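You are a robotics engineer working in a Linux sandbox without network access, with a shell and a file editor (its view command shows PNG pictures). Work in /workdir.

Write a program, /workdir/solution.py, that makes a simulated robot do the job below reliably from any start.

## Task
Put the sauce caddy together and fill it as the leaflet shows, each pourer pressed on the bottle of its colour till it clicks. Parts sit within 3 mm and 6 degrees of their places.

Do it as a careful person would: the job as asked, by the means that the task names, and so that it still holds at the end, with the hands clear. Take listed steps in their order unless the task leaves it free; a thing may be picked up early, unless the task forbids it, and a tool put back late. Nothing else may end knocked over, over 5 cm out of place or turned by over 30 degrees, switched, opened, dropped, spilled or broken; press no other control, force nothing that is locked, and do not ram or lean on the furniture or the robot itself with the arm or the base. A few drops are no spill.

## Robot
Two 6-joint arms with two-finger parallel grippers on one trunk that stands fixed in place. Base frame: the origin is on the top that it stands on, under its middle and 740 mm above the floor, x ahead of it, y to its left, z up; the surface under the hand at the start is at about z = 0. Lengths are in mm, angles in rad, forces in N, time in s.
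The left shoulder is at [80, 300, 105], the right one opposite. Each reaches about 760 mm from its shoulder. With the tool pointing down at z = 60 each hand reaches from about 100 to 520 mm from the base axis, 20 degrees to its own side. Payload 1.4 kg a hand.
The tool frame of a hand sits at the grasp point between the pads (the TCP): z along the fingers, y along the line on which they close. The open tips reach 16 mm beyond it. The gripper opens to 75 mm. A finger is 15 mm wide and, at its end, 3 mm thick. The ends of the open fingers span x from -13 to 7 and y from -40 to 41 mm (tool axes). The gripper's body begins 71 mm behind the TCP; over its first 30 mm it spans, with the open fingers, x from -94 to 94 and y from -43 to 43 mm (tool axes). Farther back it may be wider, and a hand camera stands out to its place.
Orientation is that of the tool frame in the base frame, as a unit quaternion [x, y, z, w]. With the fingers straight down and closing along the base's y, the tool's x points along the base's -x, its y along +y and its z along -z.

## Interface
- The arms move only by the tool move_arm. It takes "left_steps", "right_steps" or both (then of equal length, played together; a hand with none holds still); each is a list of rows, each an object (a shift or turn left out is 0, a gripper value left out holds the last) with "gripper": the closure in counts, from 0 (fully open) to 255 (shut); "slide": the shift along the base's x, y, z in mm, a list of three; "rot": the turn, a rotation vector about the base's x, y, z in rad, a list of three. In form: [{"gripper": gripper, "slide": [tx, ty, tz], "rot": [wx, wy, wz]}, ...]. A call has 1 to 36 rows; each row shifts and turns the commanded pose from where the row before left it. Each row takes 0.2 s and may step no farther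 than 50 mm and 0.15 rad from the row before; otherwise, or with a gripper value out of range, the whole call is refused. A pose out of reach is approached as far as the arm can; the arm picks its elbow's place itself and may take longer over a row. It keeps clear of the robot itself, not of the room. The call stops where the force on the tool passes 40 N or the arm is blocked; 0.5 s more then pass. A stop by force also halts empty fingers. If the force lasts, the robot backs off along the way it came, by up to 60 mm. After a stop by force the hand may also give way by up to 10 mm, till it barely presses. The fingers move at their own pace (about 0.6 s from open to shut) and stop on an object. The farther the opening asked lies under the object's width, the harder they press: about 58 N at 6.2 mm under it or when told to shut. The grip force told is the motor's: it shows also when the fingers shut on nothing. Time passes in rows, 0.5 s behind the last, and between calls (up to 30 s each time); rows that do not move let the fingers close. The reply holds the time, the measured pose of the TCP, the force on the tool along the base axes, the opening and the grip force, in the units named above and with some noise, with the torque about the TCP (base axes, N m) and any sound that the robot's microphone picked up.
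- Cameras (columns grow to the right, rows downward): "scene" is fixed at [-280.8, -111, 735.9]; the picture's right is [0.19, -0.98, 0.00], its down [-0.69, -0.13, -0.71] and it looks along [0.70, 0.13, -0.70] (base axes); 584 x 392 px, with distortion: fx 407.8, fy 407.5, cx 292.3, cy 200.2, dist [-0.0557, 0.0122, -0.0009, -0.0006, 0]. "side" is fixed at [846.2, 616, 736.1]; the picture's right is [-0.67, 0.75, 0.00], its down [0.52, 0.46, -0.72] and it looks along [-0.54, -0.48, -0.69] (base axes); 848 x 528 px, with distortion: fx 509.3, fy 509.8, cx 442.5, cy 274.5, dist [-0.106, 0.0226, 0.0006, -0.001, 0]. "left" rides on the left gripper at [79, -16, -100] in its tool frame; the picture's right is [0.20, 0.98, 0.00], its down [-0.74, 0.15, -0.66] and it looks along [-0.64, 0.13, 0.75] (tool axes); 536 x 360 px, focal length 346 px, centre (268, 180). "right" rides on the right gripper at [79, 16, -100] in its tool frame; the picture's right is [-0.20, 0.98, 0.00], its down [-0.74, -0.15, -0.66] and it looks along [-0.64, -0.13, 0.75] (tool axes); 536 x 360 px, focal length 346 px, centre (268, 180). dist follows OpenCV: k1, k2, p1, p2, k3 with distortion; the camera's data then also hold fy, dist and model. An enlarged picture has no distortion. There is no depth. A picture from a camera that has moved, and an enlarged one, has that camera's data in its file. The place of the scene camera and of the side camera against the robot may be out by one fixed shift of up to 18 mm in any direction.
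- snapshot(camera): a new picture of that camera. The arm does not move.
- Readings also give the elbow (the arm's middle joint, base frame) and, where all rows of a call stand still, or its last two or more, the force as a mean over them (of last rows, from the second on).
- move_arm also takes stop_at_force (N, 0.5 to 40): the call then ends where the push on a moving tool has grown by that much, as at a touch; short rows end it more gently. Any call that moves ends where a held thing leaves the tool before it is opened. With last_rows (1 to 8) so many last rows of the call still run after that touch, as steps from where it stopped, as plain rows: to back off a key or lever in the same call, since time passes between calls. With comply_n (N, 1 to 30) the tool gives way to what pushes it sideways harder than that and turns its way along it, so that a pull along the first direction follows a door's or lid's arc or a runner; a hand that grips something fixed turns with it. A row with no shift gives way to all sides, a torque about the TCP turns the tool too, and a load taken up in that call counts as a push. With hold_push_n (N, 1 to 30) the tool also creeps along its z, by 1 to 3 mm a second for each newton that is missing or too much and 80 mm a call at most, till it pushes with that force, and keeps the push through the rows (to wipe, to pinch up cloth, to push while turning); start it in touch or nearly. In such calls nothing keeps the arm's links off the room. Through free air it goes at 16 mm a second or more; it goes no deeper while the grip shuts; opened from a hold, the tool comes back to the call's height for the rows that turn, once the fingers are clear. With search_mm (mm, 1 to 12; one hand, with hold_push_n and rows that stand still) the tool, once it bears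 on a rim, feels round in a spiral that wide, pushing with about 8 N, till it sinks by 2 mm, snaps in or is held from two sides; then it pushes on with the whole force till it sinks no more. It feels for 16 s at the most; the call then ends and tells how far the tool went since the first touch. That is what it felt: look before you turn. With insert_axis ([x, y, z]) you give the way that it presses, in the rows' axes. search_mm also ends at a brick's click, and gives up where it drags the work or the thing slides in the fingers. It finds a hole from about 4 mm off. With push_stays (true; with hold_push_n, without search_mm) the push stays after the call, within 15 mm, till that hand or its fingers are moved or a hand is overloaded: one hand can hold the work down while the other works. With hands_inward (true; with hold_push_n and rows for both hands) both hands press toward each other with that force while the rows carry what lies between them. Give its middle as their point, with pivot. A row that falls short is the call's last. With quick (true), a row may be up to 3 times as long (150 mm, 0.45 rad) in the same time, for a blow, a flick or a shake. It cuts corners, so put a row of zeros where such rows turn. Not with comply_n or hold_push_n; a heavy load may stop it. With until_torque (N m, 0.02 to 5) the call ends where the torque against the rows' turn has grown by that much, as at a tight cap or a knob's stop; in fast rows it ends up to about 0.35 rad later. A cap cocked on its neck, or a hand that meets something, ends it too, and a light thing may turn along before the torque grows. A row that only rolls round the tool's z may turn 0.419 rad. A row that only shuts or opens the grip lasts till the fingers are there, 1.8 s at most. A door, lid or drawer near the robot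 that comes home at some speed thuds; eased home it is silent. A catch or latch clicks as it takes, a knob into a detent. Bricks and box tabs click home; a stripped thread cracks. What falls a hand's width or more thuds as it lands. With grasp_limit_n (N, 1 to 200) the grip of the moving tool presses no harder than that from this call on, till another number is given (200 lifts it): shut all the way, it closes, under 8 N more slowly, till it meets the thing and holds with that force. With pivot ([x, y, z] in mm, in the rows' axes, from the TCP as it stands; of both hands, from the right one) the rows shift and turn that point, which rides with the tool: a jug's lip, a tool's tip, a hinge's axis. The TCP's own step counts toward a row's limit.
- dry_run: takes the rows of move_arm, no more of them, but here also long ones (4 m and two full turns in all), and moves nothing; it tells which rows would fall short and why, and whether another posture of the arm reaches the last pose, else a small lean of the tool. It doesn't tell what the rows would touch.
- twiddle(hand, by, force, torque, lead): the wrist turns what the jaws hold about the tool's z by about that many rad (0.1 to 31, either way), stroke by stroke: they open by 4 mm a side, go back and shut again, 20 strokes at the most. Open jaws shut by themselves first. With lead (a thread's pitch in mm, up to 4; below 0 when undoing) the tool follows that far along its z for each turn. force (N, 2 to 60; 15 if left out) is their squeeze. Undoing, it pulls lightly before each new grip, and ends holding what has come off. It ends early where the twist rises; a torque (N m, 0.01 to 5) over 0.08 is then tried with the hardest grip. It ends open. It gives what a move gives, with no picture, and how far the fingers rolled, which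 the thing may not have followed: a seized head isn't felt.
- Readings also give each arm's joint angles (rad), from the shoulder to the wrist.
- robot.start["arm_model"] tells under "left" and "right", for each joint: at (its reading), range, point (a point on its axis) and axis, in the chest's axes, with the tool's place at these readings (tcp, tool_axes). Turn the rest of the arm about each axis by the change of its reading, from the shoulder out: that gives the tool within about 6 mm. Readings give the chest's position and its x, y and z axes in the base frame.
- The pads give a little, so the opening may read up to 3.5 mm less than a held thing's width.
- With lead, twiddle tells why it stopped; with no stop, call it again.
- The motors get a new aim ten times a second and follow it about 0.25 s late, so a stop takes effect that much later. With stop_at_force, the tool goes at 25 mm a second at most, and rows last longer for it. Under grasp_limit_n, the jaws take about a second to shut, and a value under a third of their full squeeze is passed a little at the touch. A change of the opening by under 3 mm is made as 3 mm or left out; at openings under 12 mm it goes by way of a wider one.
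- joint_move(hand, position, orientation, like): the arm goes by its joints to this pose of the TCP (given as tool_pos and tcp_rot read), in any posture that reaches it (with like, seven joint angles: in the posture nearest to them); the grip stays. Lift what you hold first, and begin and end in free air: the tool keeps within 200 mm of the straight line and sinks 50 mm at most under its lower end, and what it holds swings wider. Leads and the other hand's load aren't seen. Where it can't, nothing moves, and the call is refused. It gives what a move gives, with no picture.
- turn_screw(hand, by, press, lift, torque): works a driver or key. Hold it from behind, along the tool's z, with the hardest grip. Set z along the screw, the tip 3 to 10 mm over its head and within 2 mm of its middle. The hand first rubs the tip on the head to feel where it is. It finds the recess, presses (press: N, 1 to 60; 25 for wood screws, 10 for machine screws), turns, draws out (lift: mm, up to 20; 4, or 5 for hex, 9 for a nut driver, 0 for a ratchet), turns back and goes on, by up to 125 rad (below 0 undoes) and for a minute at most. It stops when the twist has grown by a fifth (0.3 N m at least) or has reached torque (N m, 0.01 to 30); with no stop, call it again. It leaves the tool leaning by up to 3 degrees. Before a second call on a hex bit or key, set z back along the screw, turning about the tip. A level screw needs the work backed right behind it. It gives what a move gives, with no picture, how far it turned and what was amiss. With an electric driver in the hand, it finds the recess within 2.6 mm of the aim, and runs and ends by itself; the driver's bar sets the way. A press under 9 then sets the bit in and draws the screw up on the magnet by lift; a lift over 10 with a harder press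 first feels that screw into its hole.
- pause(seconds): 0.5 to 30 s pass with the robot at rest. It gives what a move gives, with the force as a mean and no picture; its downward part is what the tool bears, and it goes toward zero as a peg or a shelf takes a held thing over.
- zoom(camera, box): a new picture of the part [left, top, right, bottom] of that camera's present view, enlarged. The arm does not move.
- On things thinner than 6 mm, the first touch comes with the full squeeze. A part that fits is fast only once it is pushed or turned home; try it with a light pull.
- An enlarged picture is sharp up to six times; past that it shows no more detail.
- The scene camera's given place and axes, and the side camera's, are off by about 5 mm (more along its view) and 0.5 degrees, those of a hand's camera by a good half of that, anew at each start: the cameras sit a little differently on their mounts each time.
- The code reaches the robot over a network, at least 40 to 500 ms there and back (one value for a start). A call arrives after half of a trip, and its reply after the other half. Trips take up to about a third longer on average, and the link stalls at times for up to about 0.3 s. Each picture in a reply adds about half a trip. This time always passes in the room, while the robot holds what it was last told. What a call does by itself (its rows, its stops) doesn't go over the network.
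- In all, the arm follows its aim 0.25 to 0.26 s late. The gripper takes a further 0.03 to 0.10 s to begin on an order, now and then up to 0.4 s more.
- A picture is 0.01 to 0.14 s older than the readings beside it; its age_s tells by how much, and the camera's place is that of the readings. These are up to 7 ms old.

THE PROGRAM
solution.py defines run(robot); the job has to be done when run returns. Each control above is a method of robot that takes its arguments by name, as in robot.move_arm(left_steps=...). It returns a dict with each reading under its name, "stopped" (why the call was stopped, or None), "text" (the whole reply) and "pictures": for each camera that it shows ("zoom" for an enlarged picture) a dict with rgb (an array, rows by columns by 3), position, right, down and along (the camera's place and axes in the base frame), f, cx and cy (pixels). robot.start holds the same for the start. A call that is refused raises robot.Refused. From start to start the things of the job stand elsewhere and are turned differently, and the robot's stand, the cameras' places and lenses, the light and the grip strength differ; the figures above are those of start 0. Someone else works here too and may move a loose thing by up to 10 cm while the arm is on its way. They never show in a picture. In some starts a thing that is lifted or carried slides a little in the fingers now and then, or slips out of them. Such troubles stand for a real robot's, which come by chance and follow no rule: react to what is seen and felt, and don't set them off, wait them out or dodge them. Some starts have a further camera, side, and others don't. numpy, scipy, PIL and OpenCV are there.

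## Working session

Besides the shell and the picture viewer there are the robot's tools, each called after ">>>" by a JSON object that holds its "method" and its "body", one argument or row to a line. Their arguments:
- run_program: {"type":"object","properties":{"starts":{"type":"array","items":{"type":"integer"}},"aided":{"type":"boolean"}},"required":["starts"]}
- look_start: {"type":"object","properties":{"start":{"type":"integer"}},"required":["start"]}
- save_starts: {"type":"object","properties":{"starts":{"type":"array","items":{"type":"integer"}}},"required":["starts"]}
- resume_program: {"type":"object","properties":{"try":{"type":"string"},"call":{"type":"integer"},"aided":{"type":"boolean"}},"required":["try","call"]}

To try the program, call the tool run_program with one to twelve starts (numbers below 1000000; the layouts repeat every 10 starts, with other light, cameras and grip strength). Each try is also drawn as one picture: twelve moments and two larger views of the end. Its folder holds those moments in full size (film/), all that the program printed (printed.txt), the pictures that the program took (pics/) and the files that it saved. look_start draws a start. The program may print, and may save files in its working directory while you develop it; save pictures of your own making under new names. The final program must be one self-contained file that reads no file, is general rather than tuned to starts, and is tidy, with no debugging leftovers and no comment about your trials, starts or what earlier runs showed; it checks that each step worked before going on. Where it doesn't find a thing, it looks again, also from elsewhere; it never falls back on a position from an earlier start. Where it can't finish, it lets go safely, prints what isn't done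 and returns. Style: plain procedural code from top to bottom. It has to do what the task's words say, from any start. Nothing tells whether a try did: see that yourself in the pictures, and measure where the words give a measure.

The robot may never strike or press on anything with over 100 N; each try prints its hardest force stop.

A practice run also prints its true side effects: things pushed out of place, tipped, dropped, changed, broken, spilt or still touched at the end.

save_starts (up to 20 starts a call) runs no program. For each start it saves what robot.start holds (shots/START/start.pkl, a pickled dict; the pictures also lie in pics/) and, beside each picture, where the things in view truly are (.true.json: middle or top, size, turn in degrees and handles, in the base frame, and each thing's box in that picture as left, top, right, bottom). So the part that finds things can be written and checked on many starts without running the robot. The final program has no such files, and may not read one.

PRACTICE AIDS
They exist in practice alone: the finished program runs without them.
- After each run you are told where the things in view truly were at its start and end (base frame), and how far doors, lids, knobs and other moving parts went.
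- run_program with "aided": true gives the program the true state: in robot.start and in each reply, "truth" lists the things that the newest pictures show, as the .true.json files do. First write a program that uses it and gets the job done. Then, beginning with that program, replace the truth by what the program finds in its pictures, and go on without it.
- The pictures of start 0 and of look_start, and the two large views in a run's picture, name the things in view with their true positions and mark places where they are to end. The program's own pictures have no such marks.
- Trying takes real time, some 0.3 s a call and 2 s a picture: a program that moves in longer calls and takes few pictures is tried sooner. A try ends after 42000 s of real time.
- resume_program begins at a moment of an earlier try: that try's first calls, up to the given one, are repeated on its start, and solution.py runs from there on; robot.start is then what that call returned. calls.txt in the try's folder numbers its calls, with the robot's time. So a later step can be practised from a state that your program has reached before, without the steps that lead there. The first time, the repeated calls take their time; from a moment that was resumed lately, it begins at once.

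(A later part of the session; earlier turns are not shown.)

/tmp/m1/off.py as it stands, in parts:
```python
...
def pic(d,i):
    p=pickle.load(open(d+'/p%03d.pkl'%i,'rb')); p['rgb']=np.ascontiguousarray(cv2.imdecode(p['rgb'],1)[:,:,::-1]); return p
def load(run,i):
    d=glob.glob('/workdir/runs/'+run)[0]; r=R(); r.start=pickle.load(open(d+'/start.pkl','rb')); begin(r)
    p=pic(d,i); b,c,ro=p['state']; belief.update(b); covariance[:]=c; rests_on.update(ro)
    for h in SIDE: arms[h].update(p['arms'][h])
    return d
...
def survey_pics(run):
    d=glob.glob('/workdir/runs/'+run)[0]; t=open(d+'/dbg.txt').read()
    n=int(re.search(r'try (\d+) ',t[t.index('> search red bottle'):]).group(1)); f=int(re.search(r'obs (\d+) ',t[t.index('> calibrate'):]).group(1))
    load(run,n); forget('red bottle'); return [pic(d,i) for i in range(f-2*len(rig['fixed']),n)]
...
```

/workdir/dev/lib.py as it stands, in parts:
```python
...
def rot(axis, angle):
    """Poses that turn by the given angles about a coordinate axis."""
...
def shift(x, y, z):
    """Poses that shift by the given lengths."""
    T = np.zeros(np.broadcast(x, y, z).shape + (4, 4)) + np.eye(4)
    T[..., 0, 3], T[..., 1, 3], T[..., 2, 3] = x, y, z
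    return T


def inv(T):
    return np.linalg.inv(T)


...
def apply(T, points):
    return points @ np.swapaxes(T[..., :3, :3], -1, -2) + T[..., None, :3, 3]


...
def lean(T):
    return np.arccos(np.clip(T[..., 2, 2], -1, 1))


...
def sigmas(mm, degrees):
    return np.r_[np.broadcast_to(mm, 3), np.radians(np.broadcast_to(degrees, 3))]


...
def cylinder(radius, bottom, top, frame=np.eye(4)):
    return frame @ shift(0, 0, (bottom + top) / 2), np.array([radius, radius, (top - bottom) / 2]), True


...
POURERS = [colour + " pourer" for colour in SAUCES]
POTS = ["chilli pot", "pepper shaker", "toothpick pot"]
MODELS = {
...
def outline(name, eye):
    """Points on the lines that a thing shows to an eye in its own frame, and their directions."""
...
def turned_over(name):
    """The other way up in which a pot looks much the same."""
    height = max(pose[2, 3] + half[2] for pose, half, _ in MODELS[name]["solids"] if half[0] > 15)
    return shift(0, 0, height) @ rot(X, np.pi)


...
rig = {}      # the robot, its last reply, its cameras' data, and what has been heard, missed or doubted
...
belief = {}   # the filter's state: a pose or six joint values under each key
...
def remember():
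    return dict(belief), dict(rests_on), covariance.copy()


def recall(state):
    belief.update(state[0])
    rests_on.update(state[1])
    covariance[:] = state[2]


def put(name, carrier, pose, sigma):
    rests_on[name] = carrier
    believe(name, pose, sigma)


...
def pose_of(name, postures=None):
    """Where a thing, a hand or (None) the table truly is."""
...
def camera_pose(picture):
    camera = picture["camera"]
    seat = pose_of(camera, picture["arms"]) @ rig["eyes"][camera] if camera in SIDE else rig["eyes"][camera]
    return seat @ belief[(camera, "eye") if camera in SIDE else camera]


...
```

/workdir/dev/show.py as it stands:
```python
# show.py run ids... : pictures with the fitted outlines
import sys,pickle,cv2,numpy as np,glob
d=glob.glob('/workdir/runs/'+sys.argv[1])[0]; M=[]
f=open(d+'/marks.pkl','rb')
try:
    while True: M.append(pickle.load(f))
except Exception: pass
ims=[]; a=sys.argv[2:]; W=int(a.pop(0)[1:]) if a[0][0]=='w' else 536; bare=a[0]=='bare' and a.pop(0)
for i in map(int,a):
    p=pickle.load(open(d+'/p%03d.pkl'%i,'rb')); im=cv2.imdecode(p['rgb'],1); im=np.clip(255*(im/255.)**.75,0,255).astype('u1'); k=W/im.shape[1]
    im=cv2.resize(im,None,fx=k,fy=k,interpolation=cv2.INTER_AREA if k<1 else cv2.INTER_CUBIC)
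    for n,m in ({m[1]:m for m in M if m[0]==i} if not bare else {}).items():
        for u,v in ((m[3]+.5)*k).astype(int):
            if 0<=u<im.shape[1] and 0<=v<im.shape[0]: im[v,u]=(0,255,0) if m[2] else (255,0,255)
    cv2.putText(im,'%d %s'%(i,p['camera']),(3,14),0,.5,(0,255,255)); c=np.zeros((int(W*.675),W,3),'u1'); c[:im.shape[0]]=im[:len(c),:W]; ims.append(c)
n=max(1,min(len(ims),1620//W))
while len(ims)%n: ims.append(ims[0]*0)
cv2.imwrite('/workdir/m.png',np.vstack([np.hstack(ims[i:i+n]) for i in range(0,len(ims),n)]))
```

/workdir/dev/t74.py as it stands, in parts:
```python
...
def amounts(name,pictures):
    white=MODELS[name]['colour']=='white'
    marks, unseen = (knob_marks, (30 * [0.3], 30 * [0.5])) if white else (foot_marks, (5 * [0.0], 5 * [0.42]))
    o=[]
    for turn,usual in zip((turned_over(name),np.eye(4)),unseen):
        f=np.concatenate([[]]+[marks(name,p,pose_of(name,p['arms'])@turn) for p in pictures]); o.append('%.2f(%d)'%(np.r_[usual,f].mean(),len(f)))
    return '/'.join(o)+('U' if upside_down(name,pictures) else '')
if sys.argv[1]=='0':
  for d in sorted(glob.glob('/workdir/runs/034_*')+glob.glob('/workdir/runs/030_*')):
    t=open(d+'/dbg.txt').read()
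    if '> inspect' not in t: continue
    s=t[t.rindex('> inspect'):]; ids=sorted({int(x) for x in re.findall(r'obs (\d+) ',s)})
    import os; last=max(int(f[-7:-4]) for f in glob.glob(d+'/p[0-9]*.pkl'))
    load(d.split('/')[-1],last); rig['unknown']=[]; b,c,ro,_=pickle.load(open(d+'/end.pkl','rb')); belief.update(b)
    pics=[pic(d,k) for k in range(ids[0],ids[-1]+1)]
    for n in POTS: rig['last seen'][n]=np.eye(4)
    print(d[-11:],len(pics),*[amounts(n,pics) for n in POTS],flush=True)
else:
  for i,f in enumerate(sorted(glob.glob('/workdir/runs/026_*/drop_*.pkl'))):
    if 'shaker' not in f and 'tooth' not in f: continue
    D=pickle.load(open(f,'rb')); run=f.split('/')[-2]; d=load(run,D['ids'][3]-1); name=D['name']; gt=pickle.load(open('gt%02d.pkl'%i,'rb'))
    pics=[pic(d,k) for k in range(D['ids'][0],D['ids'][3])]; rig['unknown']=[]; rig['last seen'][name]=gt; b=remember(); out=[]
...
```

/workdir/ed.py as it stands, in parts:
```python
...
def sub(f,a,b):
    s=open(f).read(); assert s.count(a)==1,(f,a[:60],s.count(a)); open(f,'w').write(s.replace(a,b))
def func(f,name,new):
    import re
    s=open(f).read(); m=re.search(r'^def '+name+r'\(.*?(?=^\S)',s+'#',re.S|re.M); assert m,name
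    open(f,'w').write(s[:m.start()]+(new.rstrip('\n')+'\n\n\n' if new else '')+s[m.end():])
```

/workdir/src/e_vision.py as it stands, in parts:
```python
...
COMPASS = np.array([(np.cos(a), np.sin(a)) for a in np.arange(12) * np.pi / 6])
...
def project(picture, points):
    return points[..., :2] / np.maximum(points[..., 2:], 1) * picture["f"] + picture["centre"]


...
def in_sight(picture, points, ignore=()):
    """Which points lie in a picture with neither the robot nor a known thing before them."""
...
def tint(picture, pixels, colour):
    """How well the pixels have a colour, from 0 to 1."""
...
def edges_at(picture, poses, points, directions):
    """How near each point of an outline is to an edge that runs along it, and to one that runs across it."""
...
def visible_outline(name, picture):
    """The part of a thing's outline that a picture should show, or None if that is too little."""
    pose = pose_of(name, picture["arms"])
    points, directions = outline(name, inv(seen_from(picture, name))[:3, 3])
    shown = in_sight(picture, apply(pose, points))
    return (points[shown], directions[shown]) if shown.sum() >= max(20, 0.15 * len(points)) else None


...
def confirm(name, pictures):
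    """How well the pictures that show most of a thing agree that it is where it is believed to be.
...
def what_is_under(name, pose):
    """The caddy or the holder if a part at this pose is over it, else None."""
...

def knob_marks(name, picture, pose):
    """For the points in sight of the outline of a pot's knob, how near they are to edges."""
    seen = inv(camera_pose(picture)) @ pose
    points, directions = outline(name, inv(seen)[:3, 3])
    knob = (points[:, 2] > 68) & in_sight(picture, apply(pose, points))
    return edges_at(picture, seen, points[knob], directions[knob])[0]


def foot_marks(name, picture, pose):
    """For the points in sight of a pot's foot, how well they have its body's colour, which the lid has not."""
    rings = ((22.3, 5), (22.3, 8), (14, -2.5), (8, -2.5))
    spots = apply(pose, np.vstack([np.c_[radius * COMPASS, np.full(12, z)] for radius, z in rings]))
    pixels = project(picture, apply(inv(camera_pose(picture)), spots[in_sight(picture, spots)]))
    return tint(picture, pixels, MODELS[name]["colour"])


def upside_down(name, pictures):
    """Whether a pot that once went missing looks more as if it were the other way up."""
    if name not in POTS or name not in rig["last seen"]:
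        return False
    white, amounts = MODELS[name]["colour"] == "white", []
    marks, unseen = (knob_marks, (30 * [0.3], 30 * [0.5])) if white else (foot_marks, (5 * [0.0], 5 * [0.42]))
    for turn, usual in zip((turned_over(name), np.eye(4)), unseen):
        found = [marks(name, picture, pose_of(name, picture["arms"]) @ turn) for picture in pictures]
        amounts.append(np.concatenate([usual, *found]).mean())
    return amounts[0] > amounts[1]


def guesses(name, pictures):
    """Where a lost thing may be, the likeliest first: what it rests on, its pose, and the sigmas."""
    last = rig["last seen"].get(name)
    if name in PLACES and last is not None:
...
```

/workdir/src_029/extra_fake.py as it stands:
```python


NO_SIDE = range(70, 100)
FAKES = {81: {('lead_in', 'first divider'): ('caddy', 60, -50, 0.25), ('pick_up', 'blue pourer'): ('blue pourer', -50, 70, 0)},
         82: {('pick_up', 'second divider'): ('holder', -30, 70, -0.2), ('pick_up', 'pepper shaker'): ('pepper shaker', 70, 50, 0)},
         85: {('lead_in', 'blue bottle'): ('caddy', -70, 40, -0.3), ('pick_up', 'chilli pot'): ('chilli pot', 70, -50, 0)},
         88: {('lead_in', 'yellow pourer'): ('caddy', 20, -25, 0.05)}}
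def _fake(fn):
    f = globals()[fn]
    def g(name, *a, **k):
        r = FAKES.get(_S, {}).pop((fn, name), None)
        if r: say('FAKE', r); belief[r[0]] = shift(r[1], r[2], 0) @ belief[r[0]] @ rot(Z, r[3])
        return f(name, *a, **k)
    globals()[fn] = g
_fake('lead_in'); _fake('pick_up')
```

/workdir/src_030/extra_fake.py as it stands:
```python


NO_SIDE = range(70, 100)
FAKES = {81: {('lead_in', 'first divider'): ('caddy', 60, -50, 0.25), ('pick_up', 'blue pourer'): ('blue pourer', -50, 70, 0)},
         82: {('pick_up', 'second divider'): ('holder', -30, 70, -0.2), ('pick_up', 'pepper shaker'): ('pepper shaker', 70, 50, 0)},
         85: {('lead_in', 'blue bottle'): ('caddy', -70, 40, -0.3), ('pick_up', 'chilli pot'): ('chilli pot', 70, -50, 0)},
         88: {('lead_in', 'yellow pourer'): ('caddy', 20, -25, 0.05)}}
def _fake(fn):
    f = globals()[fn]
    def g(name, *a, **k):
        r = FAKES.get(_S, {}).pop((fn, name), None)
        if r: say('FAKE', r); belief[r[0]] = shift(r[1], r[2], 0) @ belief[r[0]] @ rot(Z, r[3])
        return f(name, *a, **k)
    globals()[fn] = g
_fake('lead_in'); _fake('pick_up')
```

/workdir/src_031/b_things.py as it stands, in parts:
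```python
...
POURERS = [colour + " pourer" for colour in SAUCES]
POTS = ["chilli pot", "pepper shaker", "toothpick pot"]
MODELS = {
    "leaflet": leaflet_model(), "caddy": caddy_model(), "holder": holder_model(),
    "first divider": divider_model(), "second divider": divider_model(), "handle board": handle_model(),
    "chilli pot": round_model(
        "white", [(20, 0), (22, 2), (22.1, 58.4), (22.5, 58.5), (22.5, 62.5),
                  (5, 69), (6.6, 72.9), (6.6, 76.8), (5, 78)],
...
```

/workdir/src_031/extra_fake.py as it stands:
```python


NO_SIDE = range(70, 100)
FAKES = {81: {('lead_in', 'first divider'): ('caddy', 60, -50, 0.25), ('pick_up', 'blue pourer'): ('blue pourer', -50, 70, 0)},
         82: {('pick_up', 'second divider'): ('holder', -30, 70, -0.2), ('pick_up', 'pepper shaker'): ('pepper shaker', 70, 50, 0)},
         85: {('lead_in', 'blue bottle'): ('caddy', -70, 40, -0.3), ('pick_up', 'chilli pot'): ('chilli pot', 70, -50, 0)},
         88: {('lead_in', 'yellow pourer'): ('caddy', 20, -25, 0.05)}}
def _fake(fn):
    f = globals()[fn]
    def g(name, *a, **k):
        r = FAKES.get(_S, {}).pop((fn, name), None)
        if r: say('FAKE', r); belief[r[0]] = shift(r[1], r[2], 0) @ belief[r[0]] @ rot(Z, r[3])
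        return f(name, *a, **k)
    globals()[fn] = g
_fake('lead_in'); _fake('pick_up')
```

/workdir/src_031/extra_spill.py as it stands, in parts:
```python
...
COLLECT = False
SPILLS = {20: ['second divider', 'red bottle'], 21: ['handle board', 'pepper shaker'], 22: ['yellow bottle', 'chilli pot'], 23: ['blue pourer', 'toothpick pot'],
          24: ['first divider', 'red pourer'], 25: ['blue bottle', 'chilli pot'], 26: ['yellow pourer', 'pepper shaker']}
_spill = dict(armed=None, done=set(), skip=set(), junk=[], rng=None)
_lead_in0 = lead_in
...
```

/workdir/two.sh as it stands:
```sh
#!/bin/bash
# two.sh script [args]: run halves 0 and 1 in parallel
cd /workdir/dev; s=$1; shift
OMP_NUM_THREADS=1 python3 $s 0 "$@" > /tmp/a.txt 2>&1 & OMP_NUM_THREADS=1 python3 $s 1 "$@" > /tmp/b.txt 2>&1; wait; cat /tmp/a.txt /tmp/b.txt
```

```bash
cd /workdir/dev; cat > t75.py <<'E'
# lid-edge test for all pots
import sys
from off import *
lib.say=lambda *a:None; lib.close_ups=lambda n:[]
BODY={'chilli pot':62.5,'pepper shaker':66.5,'toothpick pot':60.3}
def lid_marks(name, picture, pose):
    seen = inv(camera_pose(picture)) @ pose
    points, directions = outline(name, inv(seen)[:3, 3])
    k = (points[:, 2] > BODY[name]+5) & in_sight(picture, apply(pose, points),[name])
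    own=[cylinder(21,0,BODY[name],pose_of(name,picture['arms']) )]
    return edges_at(picture, seen, points[k], directions[k])[0]
def amounts(name,pictures):
    o=[]
    for turn in (shift(0,0,BODY[name])@rot(X,np.pi),np.eye(4)):
        f=np.concatenate([[]]+[lid_marks(name,p,pose_of(name,p['arms'])@turn) for p in pictures]); o.append('%.2f(%d)'%(f.mean() if len(f) else 0,len(f)))
    return '/'.join(o)
if sys.argv[1]=='0':
  for d in sorted(glob.glob('/workdir/runs/034_*')+glob.glob('/workdir/runs/030_*'))[::2]:
    t=open(d+'/dbg.txt').read()
    if '> inspect' not in t: continue
    s=t[t.rindex('> inspect'):]; ids=sorted({int(x) for x in re.findall(r'obs (\d+) ',s)})
    import os; last=max(int(f[-7:-4]) for f in glob.glob(d+'/p[0-9]*.pkl'))
    load(d.split('/')[-1],last); rig['unknown']=[]; b,c,ro,_=pickle.load(open(d+'/end.pkl','rb')); belief.update(b)
    pics=[pic(d,k) for k in range(ids[0],ids[-1]+1)]
    print(d[-11:],ids[0],*[amounts(n,pics) for n in POTS],flush=True)
else:
  for i,f in enumerate(sorted(glob.glob('/workdir/runs/026_*/drop_*.pkl'))):
    if 'shaker' not in f and 'pot' not in f: continue
    D=pickle.load(open(f,'rb')); run=f.split('/')[-2]; d=load(run,D['ids'][3]-1); name=D['name']; gt=pickle.load(open('gt%02d.pkl'%i,'rb'))
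    pics=[pic(d,k) for k in range(D['ids'][0],D['ids'][3])]; rig['unknown']=[]; rig['last seen'][name]=gt; b=remember(); out=[]
    for P in (gt,gt@turned_over(name),gt@shift(0,0,BODY[name])@rot(X,np.pi)):
        c=what_is_under(name,P); put(name,c,inv(pose_of(c))@P,sigmas(3,6)); views=[p for p in pics if visible_outline(name,p)]
        s=confirm(name,views); out.append('%.2f z%3.0f %s%s'%(s or 0,(inv(gt)@pose_of(name))[2,3],amounts(name,views),'U' if upside_down(name,views) else ' ')); recall(b)
    print('%2d'%i,name[:6],'%2.0f'%np.degrees(lean(gt)),*out,sep=' | ',flush=True)
E
cd ..; timeout 570 ./two.sh t75.py; cd dev; python3 show.py 026_start10 w400 bare 615 616 617 618 619; cp ../m.png /tmp/m1.png
```

```text
30_start131 268 0.00(0)/0.76(190) 0.00(0)/0.82(147) 0.00(0)/0.80(298)
30_start150 214 0.00(0)/0.82(215) 0.00(0)/0.92(171) 0.00(0)/0.72(337)
30_start152 205 0.00(0)/0.81(168) 0.00(0)/0.87(133) 0.00(0)/0.90(282)
30_start154 293 0.00(0)/0.79(123) 0.00(0)/0.86(104) 0.00(0)/0.86(279)
30_start156 238 0.00(0)/0.88(209) 0.00(0)/0.90(205) 0.00(0)/0.81(293)
30_start158 214 0.00(0)/0.89(203) 0.00(0)/0.94(223) 0.00(0)/0.80(364)
034_start90 174 0.00(0)/0.82(185) 0.00(0)/0.93(148) 0.00(0)/0.69(254)
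034_start92 132 0.00(0)/0.80(114) 0.00(0)/0.80(80) 0.00(0)/0.89(223)
034_start94 275 0.00(0)/0.76(101) 0.00(0)/0.74(71) 0.00(0)/0.84(207)
034_start96 266 0.00(0)/0.85(152) 0.00(0)/0.85(136) 0.00(0)/0.76(250)
034_start98 162 0.00(0)/0.86(158) 0.00(0)/0.94(184) 0.00(0)/0.82(303)
 0 | chilli | 90 | 0.77 z  0 0.24(234)/0.78(230)  | 0.67 z 65 0.82(142)/0.25(232)U | 0.67 z 65 0.82(142)/0.25(232)U
 3 | pepper | 90 | 0.79 z -0 0.04(2)/0.89(215)  | 0.80 z 69 0.83(212)/0.08(4)  | 0.75 z 67 0.82(210)/0.08(4) 
 5 | toothp | 90 | 0.80 z  0 0.36(693)/0.67(196)  | 0.68 z 71 0.26(183)/0.57(685)U | 0.68 z 64 0.51(188)/0.46(673)U
12 | chilli |  0 | 0.76 z -0 0.28(284)/0.79(389)  | 0.81 z 64 0.76(389)/0.25(295)U | 0.81 z 64 0.76(389)/0.25(295)U
13 | pepper | 91 | 0.76 z -1 0.67(121)/0.89(215)  | 0.71 z 71 0.86(215)/0.79(121)U | 0.73 z 67 0.86(213)/0.73(123)U
15 | toothp | 90 | 0.80 z -0 0.15(518)/0.83(58)  | 0.55 z 65 0.65(199)/0.27(376)  | 0.56 z 63 0.57(210)/0.30(378) 
18 | chilli | 89 | 0.72 z  1 0.22(311)/0.79(202)  | 0.52 z 65 0.69(210)/0.34(304)U | 0.52 z 65 0.74(210)/0.31(315)U
19 | pepper |  0 | 0.80 z  0 0.00(0)/0.70(448)  | 0.83 z 68 0.62(414)/0.00(0)U | 0.83 z 68 0.62(414)/0.00(0)U
21 | toothp |  0 | 0.83 z -0 0.00(0)/0.91(571)  | 0.81 z 63 0.83(559)/0.00(0)  | 0.83 z 62 0.83(518)/0.00(0) 
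24 | chilli |  0 | 0.75 z -0 0.28(159)/0.77(307)  | 0.74 z 64 0.78(310)/0.26(180)U | 0.80 z 64 0.78(310)/0.26(181)U
25 | pepper | 91 | 0.77 z -0 0.22(124)/0.67(182)  | 0.62 z 69 0.65(181)/0.31(122)  | 0.63 z 68 0.64(182)/0.29(122) 
27 | toothp | 90 | 0.79 z -0 0.36(225)/0.71(419)  | 0.71 z 63 0.65(421)/0.47(232)U | 0.71 z 62 0.64(377)/0.46(230)U
30 | chilli | 89 | 0.74 z  0 0.29(132)/0.81(105)  | 0.72 z 66 0.80(89)/0.36(131)U | 0.72 z 66 0.80(88)/0.35(129)U
31 | pepper | 91 | 0.78 z -1 0.36(117)/0.94(93)  | 0.75 z 70 0.90(93)/0.74(128)U | 0.69 z 69 0.90(93)/0.74(125)U
33 | toothp | 90 | 0.79 z  1 0.43(501)/0.72(283)  | 0.58 z 72 0.22(274)/0.58(500)U | 0.57 z 62 0.62(264)/0.50(517)U
36 | chilli | 90 | 0.78 z  0 0.41(119)/0.53(378)  | 0.79 z 64 0.48(359)/0.41(139)U | 0.79 z 64 0.48(359)/0.41(139)U
```

View /workdir/m.png

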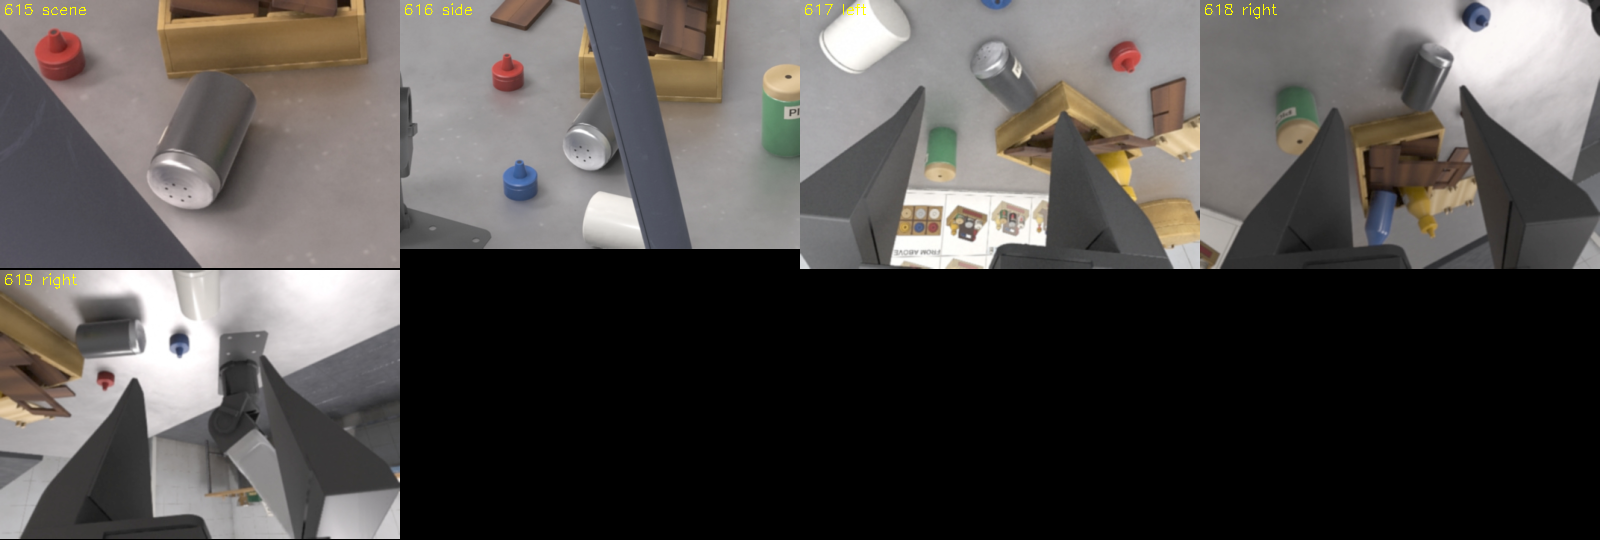

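```bash
cd /workdir; cat > e_tmp.py <<'E'
from ed import *
func('e_vision.py','knob_marks','''def lid_marks(name, picture, pose):
    """For the points in sight of the outline of a pot's lid, how near they are to edges."""
    seen = inv(camera_pose(picture)) @ pose
    points, directions = outline(name, inv(seen)[:3, 3])
    lid = (points[:, 2] > UNDER_THE_LID[name] + 5) & in_sight(picture, apply(pose, points))
    return edges_at(picture, seen, points[lid], directions[lid])[0]
''')
func('e_vision.py','foot_marks','''def foot_marks(name, picture, pose):
    """For the points in sight of a pot's foot, how well they have the body's colour; a mere glimpse does not count."""
    rings = ((22.3, 5), (22.3, 8), (14, -2.5), (8, -2.5))
    spots = apply(pose, np.vstack([np.c_[radius * COMPASS, np.full(12, z)] for radius, z in rings]))
    pixels = project(picture, apply(inv(camera_pose(picture)), spots[in_sight(picture, spots)]))
    return tint(picture, pixels, MODELS[name]["colour"]) if len(pixels) > 6 else []
''')
func('e_vision.py','upside_down','''def upside_down(name, pictures):
    """Whether the lid or the foot of a pot that once went missing shows better at its other end."""
    def amount(marks, turn, unseen):
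        found = [marks(name, picture, pose_of(name, picture["arms"]) @ turn) for picture in pictures]
        return np.concatenate([unseen, *found]).mean()

    if name not in POTS or name not in rig["last seen"]:
        return False
    body_turned = shift(0, 0, UNDER_THE_LID[name]) @ rot(X, np.pi)
    if amount(lid_marks, body_turned, 30 * [0.3]) > amount(lid_marks, np.eye(4), 30 * [0.5]):
        return True
    if MODELS[name]["colour"] == "white":  # its lid is white too
        return False
    return amount(foot_marks, turned_over(name), 5 * [0]) > amount(foot_marks, np.eye(4), 5 * [0.42])
''')
sub('b_things.py','''POTS = ["chilli pot", "pepper shaker", "toothpick pot"]
''','''POTS = ["chilli pot", "pepper shaker", "toothpick pot"]
UNDER_THE_LID = dict(zip(POTS, (62.5, 66.5, 60.3)))  # the heights of their bodies
''')
E
python3 e_tmp.py; ./build.sh dbg; cp solution_031.py solution.py
cd dev; python3 - <<'E'
s=open('t75.py').read()
a=s.index('def lid_marks'); b=s.index("if sys.argv[1]")
s=s[:a]+'''def amounts(name,pictures):
    def amount(marks, turn, unseen):
        found = [marks(name, picture, pose_of(name, picture["arms"]) @ turn) for picture in pictures]
        return np.concatenate([unseen, *found]).mean()
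    rig['last seen'][name]=np.eye(4)
    o='%+.2f'%(amount(lid_marks,shift(0,0,BODY[name])@rot(X,np.pi),30*[.3])-amount(lid_marks,np.eye(4),30*[.5]))
    if name!='chilli pot': o+=',%+.2f'%(amount(foot_marks,turned_over(name),5*[0])-amount(foot_marks,np.eye(4),5*[.42]))
    return o
'''+s[b:].replace('[::2]','')
open('t75.py','w').write(s)
E
cd ..; timeout 570 ./two.sh t75.py
```

```text
30_start131 268 -0.42 -0.47,-0.25 -0.47,-0.42
30_start135 280 -0.49 -0.52,-0.32 -0.55,-0.42
30_start150 214 -0.47 -0.56,-0.08 -0.40,-0.42
30_start151 233 -0.42 -0.46,-0.21 -0.53,-0.42
30_start152 205 -0.45 -0.50,-0.20 -0.56,-0.42
30_start153 217 -0.49 -0.55,-0.19 -0.54,-0.42
30_start154 293 -0.43 -0.48,-0.23 -0.53,-0.42
30_start155 317 -0.44 -0.51,-0.33 -0.57,-0.42
30_start156 238 -0.53 -0.55,-0.24 -0.48,-0.42
30_start157 257 -0.50 -0.53,-0.27 -0.59,-0.42
30_start158 214 -0.53 -0.59,-0.15 -0.48,-0.42
30_start159 281 -0.49 -0.55,-0.21 -0.51,-0.42
034_start85 186 -0.43 -0.53,-0.25 -0.58,-0.42
034_start90 174 -0.46 -0.56,-0.19 -0.37,-0.42
034_start91 163 -0.35 -0.33,-0.34 -0.42,-0.42
034_start92 132 -0.43 -0.42,-0.20 -0.55,-0.42
034_start93 212 -0.51 -0.51,-0.22 -0.54,-0.42
034_start94 275 -0.39 -0.37,-0.24 -0.50,-0.42
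034_start95 147 -0.45 -0.43,-0.28 -0.55,-0.42
034_start96 266 -0.48 -0.48,-0.20 -0.43,-0.42
034_start97 211 -0.49 -0.53,-0.28 -0.58,-0.42
034_start98 162 -0.50 -0.58,-0.16 -0.49,-0.42
034_start99 189 -0.48 -0.50,-0.26 -0.51,-0.42
 0 | chilli | 90 | 0.77 z  0 -0.50  | 0.67 z 65 +0.53U | 0.67 z 65 +0.53U
 3 | pepper | 90 | 0.79 z -0 -0.56,-0.37  | 0.80 z 69 +0.32,-0.22U | 0.75 z 67 +0.31,-0.22U
 5 | toothp | 90 | 0.80 z  0 -0.29,-0.37  | 0.68 z 71 -0.31,+0.40U | 0.68 z 64 +0.02,+0.12U
12 | chilli |  0 | 0.76 z -0 -0.36  | 0.81 z 64 +0.19U | 0.81 z 64 +0.19U
13 | pepper | 91 | 0.76 z -1 -0.24,-0.46  | 0.71 z 71 +0.05,+0.17U | 0.73 z 67 +0.10,+0.15U
15 | toothp | 90 | 0.80 z -0 -0.56,-0.27  | 0.55 z 65 +0.32,-0.18U | 0.56 z 63 +0.22,-0.07U
18 | chilli | 89 | 0.72 z  1 -0.52  | 0.52 z 65 +0.33U | 0.52 z 65 +0.36U
19 | pepper |  0 | 0.80 z  0 -0.38,-0.62  | 0.83 z 68 +0.10,+0.22U | 0.83 z 68 +0.10,+0.22U
21 | toothp |  0 | 0.83 z -0 -0.59,-0.42  | 0.81 z 63 +0.31,-0.11U | 0.83 z 62 +0.30,-0.11U
24 | chilli |  0 | 0.75 z -0 -0.41  | 0.74 z 64 +0.32U | 0.80 z 64 +0.33U
25 | pepper | 91 | 0.77 z -0 -0.41,-0.24  | 0.62 z 69 +0.24,-0.21U | 0.63 z 68 +0.26,-0.22U
27 | toothp | 90 | 0.79 z -0 -0.34,-0.47  | 0.71 z 63 +0.15,+0.15U | 0.71 z 62 +0.15,+0.14U
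30 | chilli | 89 | 0.74 z  0 -0.44  | 0.72 z 66 +0.25U | 0.72 z 66 +0.25U
31 | pepper | 91 | 0.78 z -1 -0.48,-0.57  | 0.75 z 70 +0.06,+0.23U | 0.69 z 69 +0.06,+0.23U
33 | toothp | 90 | 0.79 z  1 -0.27,-0.67  | 0.58 z 72 -0.34,+0.68U | 0.57 z 62 +0.08,+0.36U
36 | chilli | 90 | 0.78 z  0 -0.30  | 0.79 z 64 +0.12U | 0.79 z 64 +0.12U
```

```bash
cd /workdir; python3 - <<'E'
s=open('src/extra_spill.py').read()
a=s.index('SPILLS = '); b=s.index('_spill = dict')
s=s[:a]+'''SPILLS = {220: ['chilli pot', 'pepper shaker'], 221: ['red bottle', 'pepper shaker'], 222: ['chilli pot', 'toothpick pot'], 223: ['yellow bottle', 'pepper shaker'],
          224: ['blue bottle', 'chilli pot'], 225: ['red pourer', 'toothpick pot'], 226: ['second divider', 'pepper shaker'], 227: ['handle board', 'chilli pot'],
          228: ['blue pourer', 'pepper shaker'], 229: ['yellow bottle', 'toothpick pot']}
'''+s[b:]
open('src/extra_spill.py','w').write(s)
E
cat src/extra_fake.py; ./build.sh dbg "extra_spill.py extra_fake.py"
```

```text
NO_SIDE = range(70, 100)
FAKES = {81: {('lead_in', 'first divider'): ('caddy', 60, -50, 0.25), ('take_hold', 'blue pourer'): ('blue pourer', -50, 70, 0)},
         82: {('take_hold', 'second divider'): ('holder', -30, 70, -0.2), ('take_hold', 'pepper shaker'): ('pepper shaker', 70, 50, 0)},
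         85: {('lead_in', 'blue bottle'): ('caddy', -70, 40, -0.3), ('take_hold', 'chilli pot'): ('chilli pot', 70, -50, 0)},
         88: {('lead_in', 'yellow pourer'): ('caddy', 20, -25, 0.05)}}
def _fake(fn):
    f = globals()[fn]
    def g(name, *a, **k):
        r = FAKES.get(_S, {}).pop((fn, name), None)
        if r: say('FAKE', r); belief[r[0]] = shift(r[1], r[2], 0) @ belief[r[0]] @ rot(Z, r[3])
        return f(name, *a, **k)
    globals()[fn] = g
_fake('lead_in'); _fake('take_hold')
```

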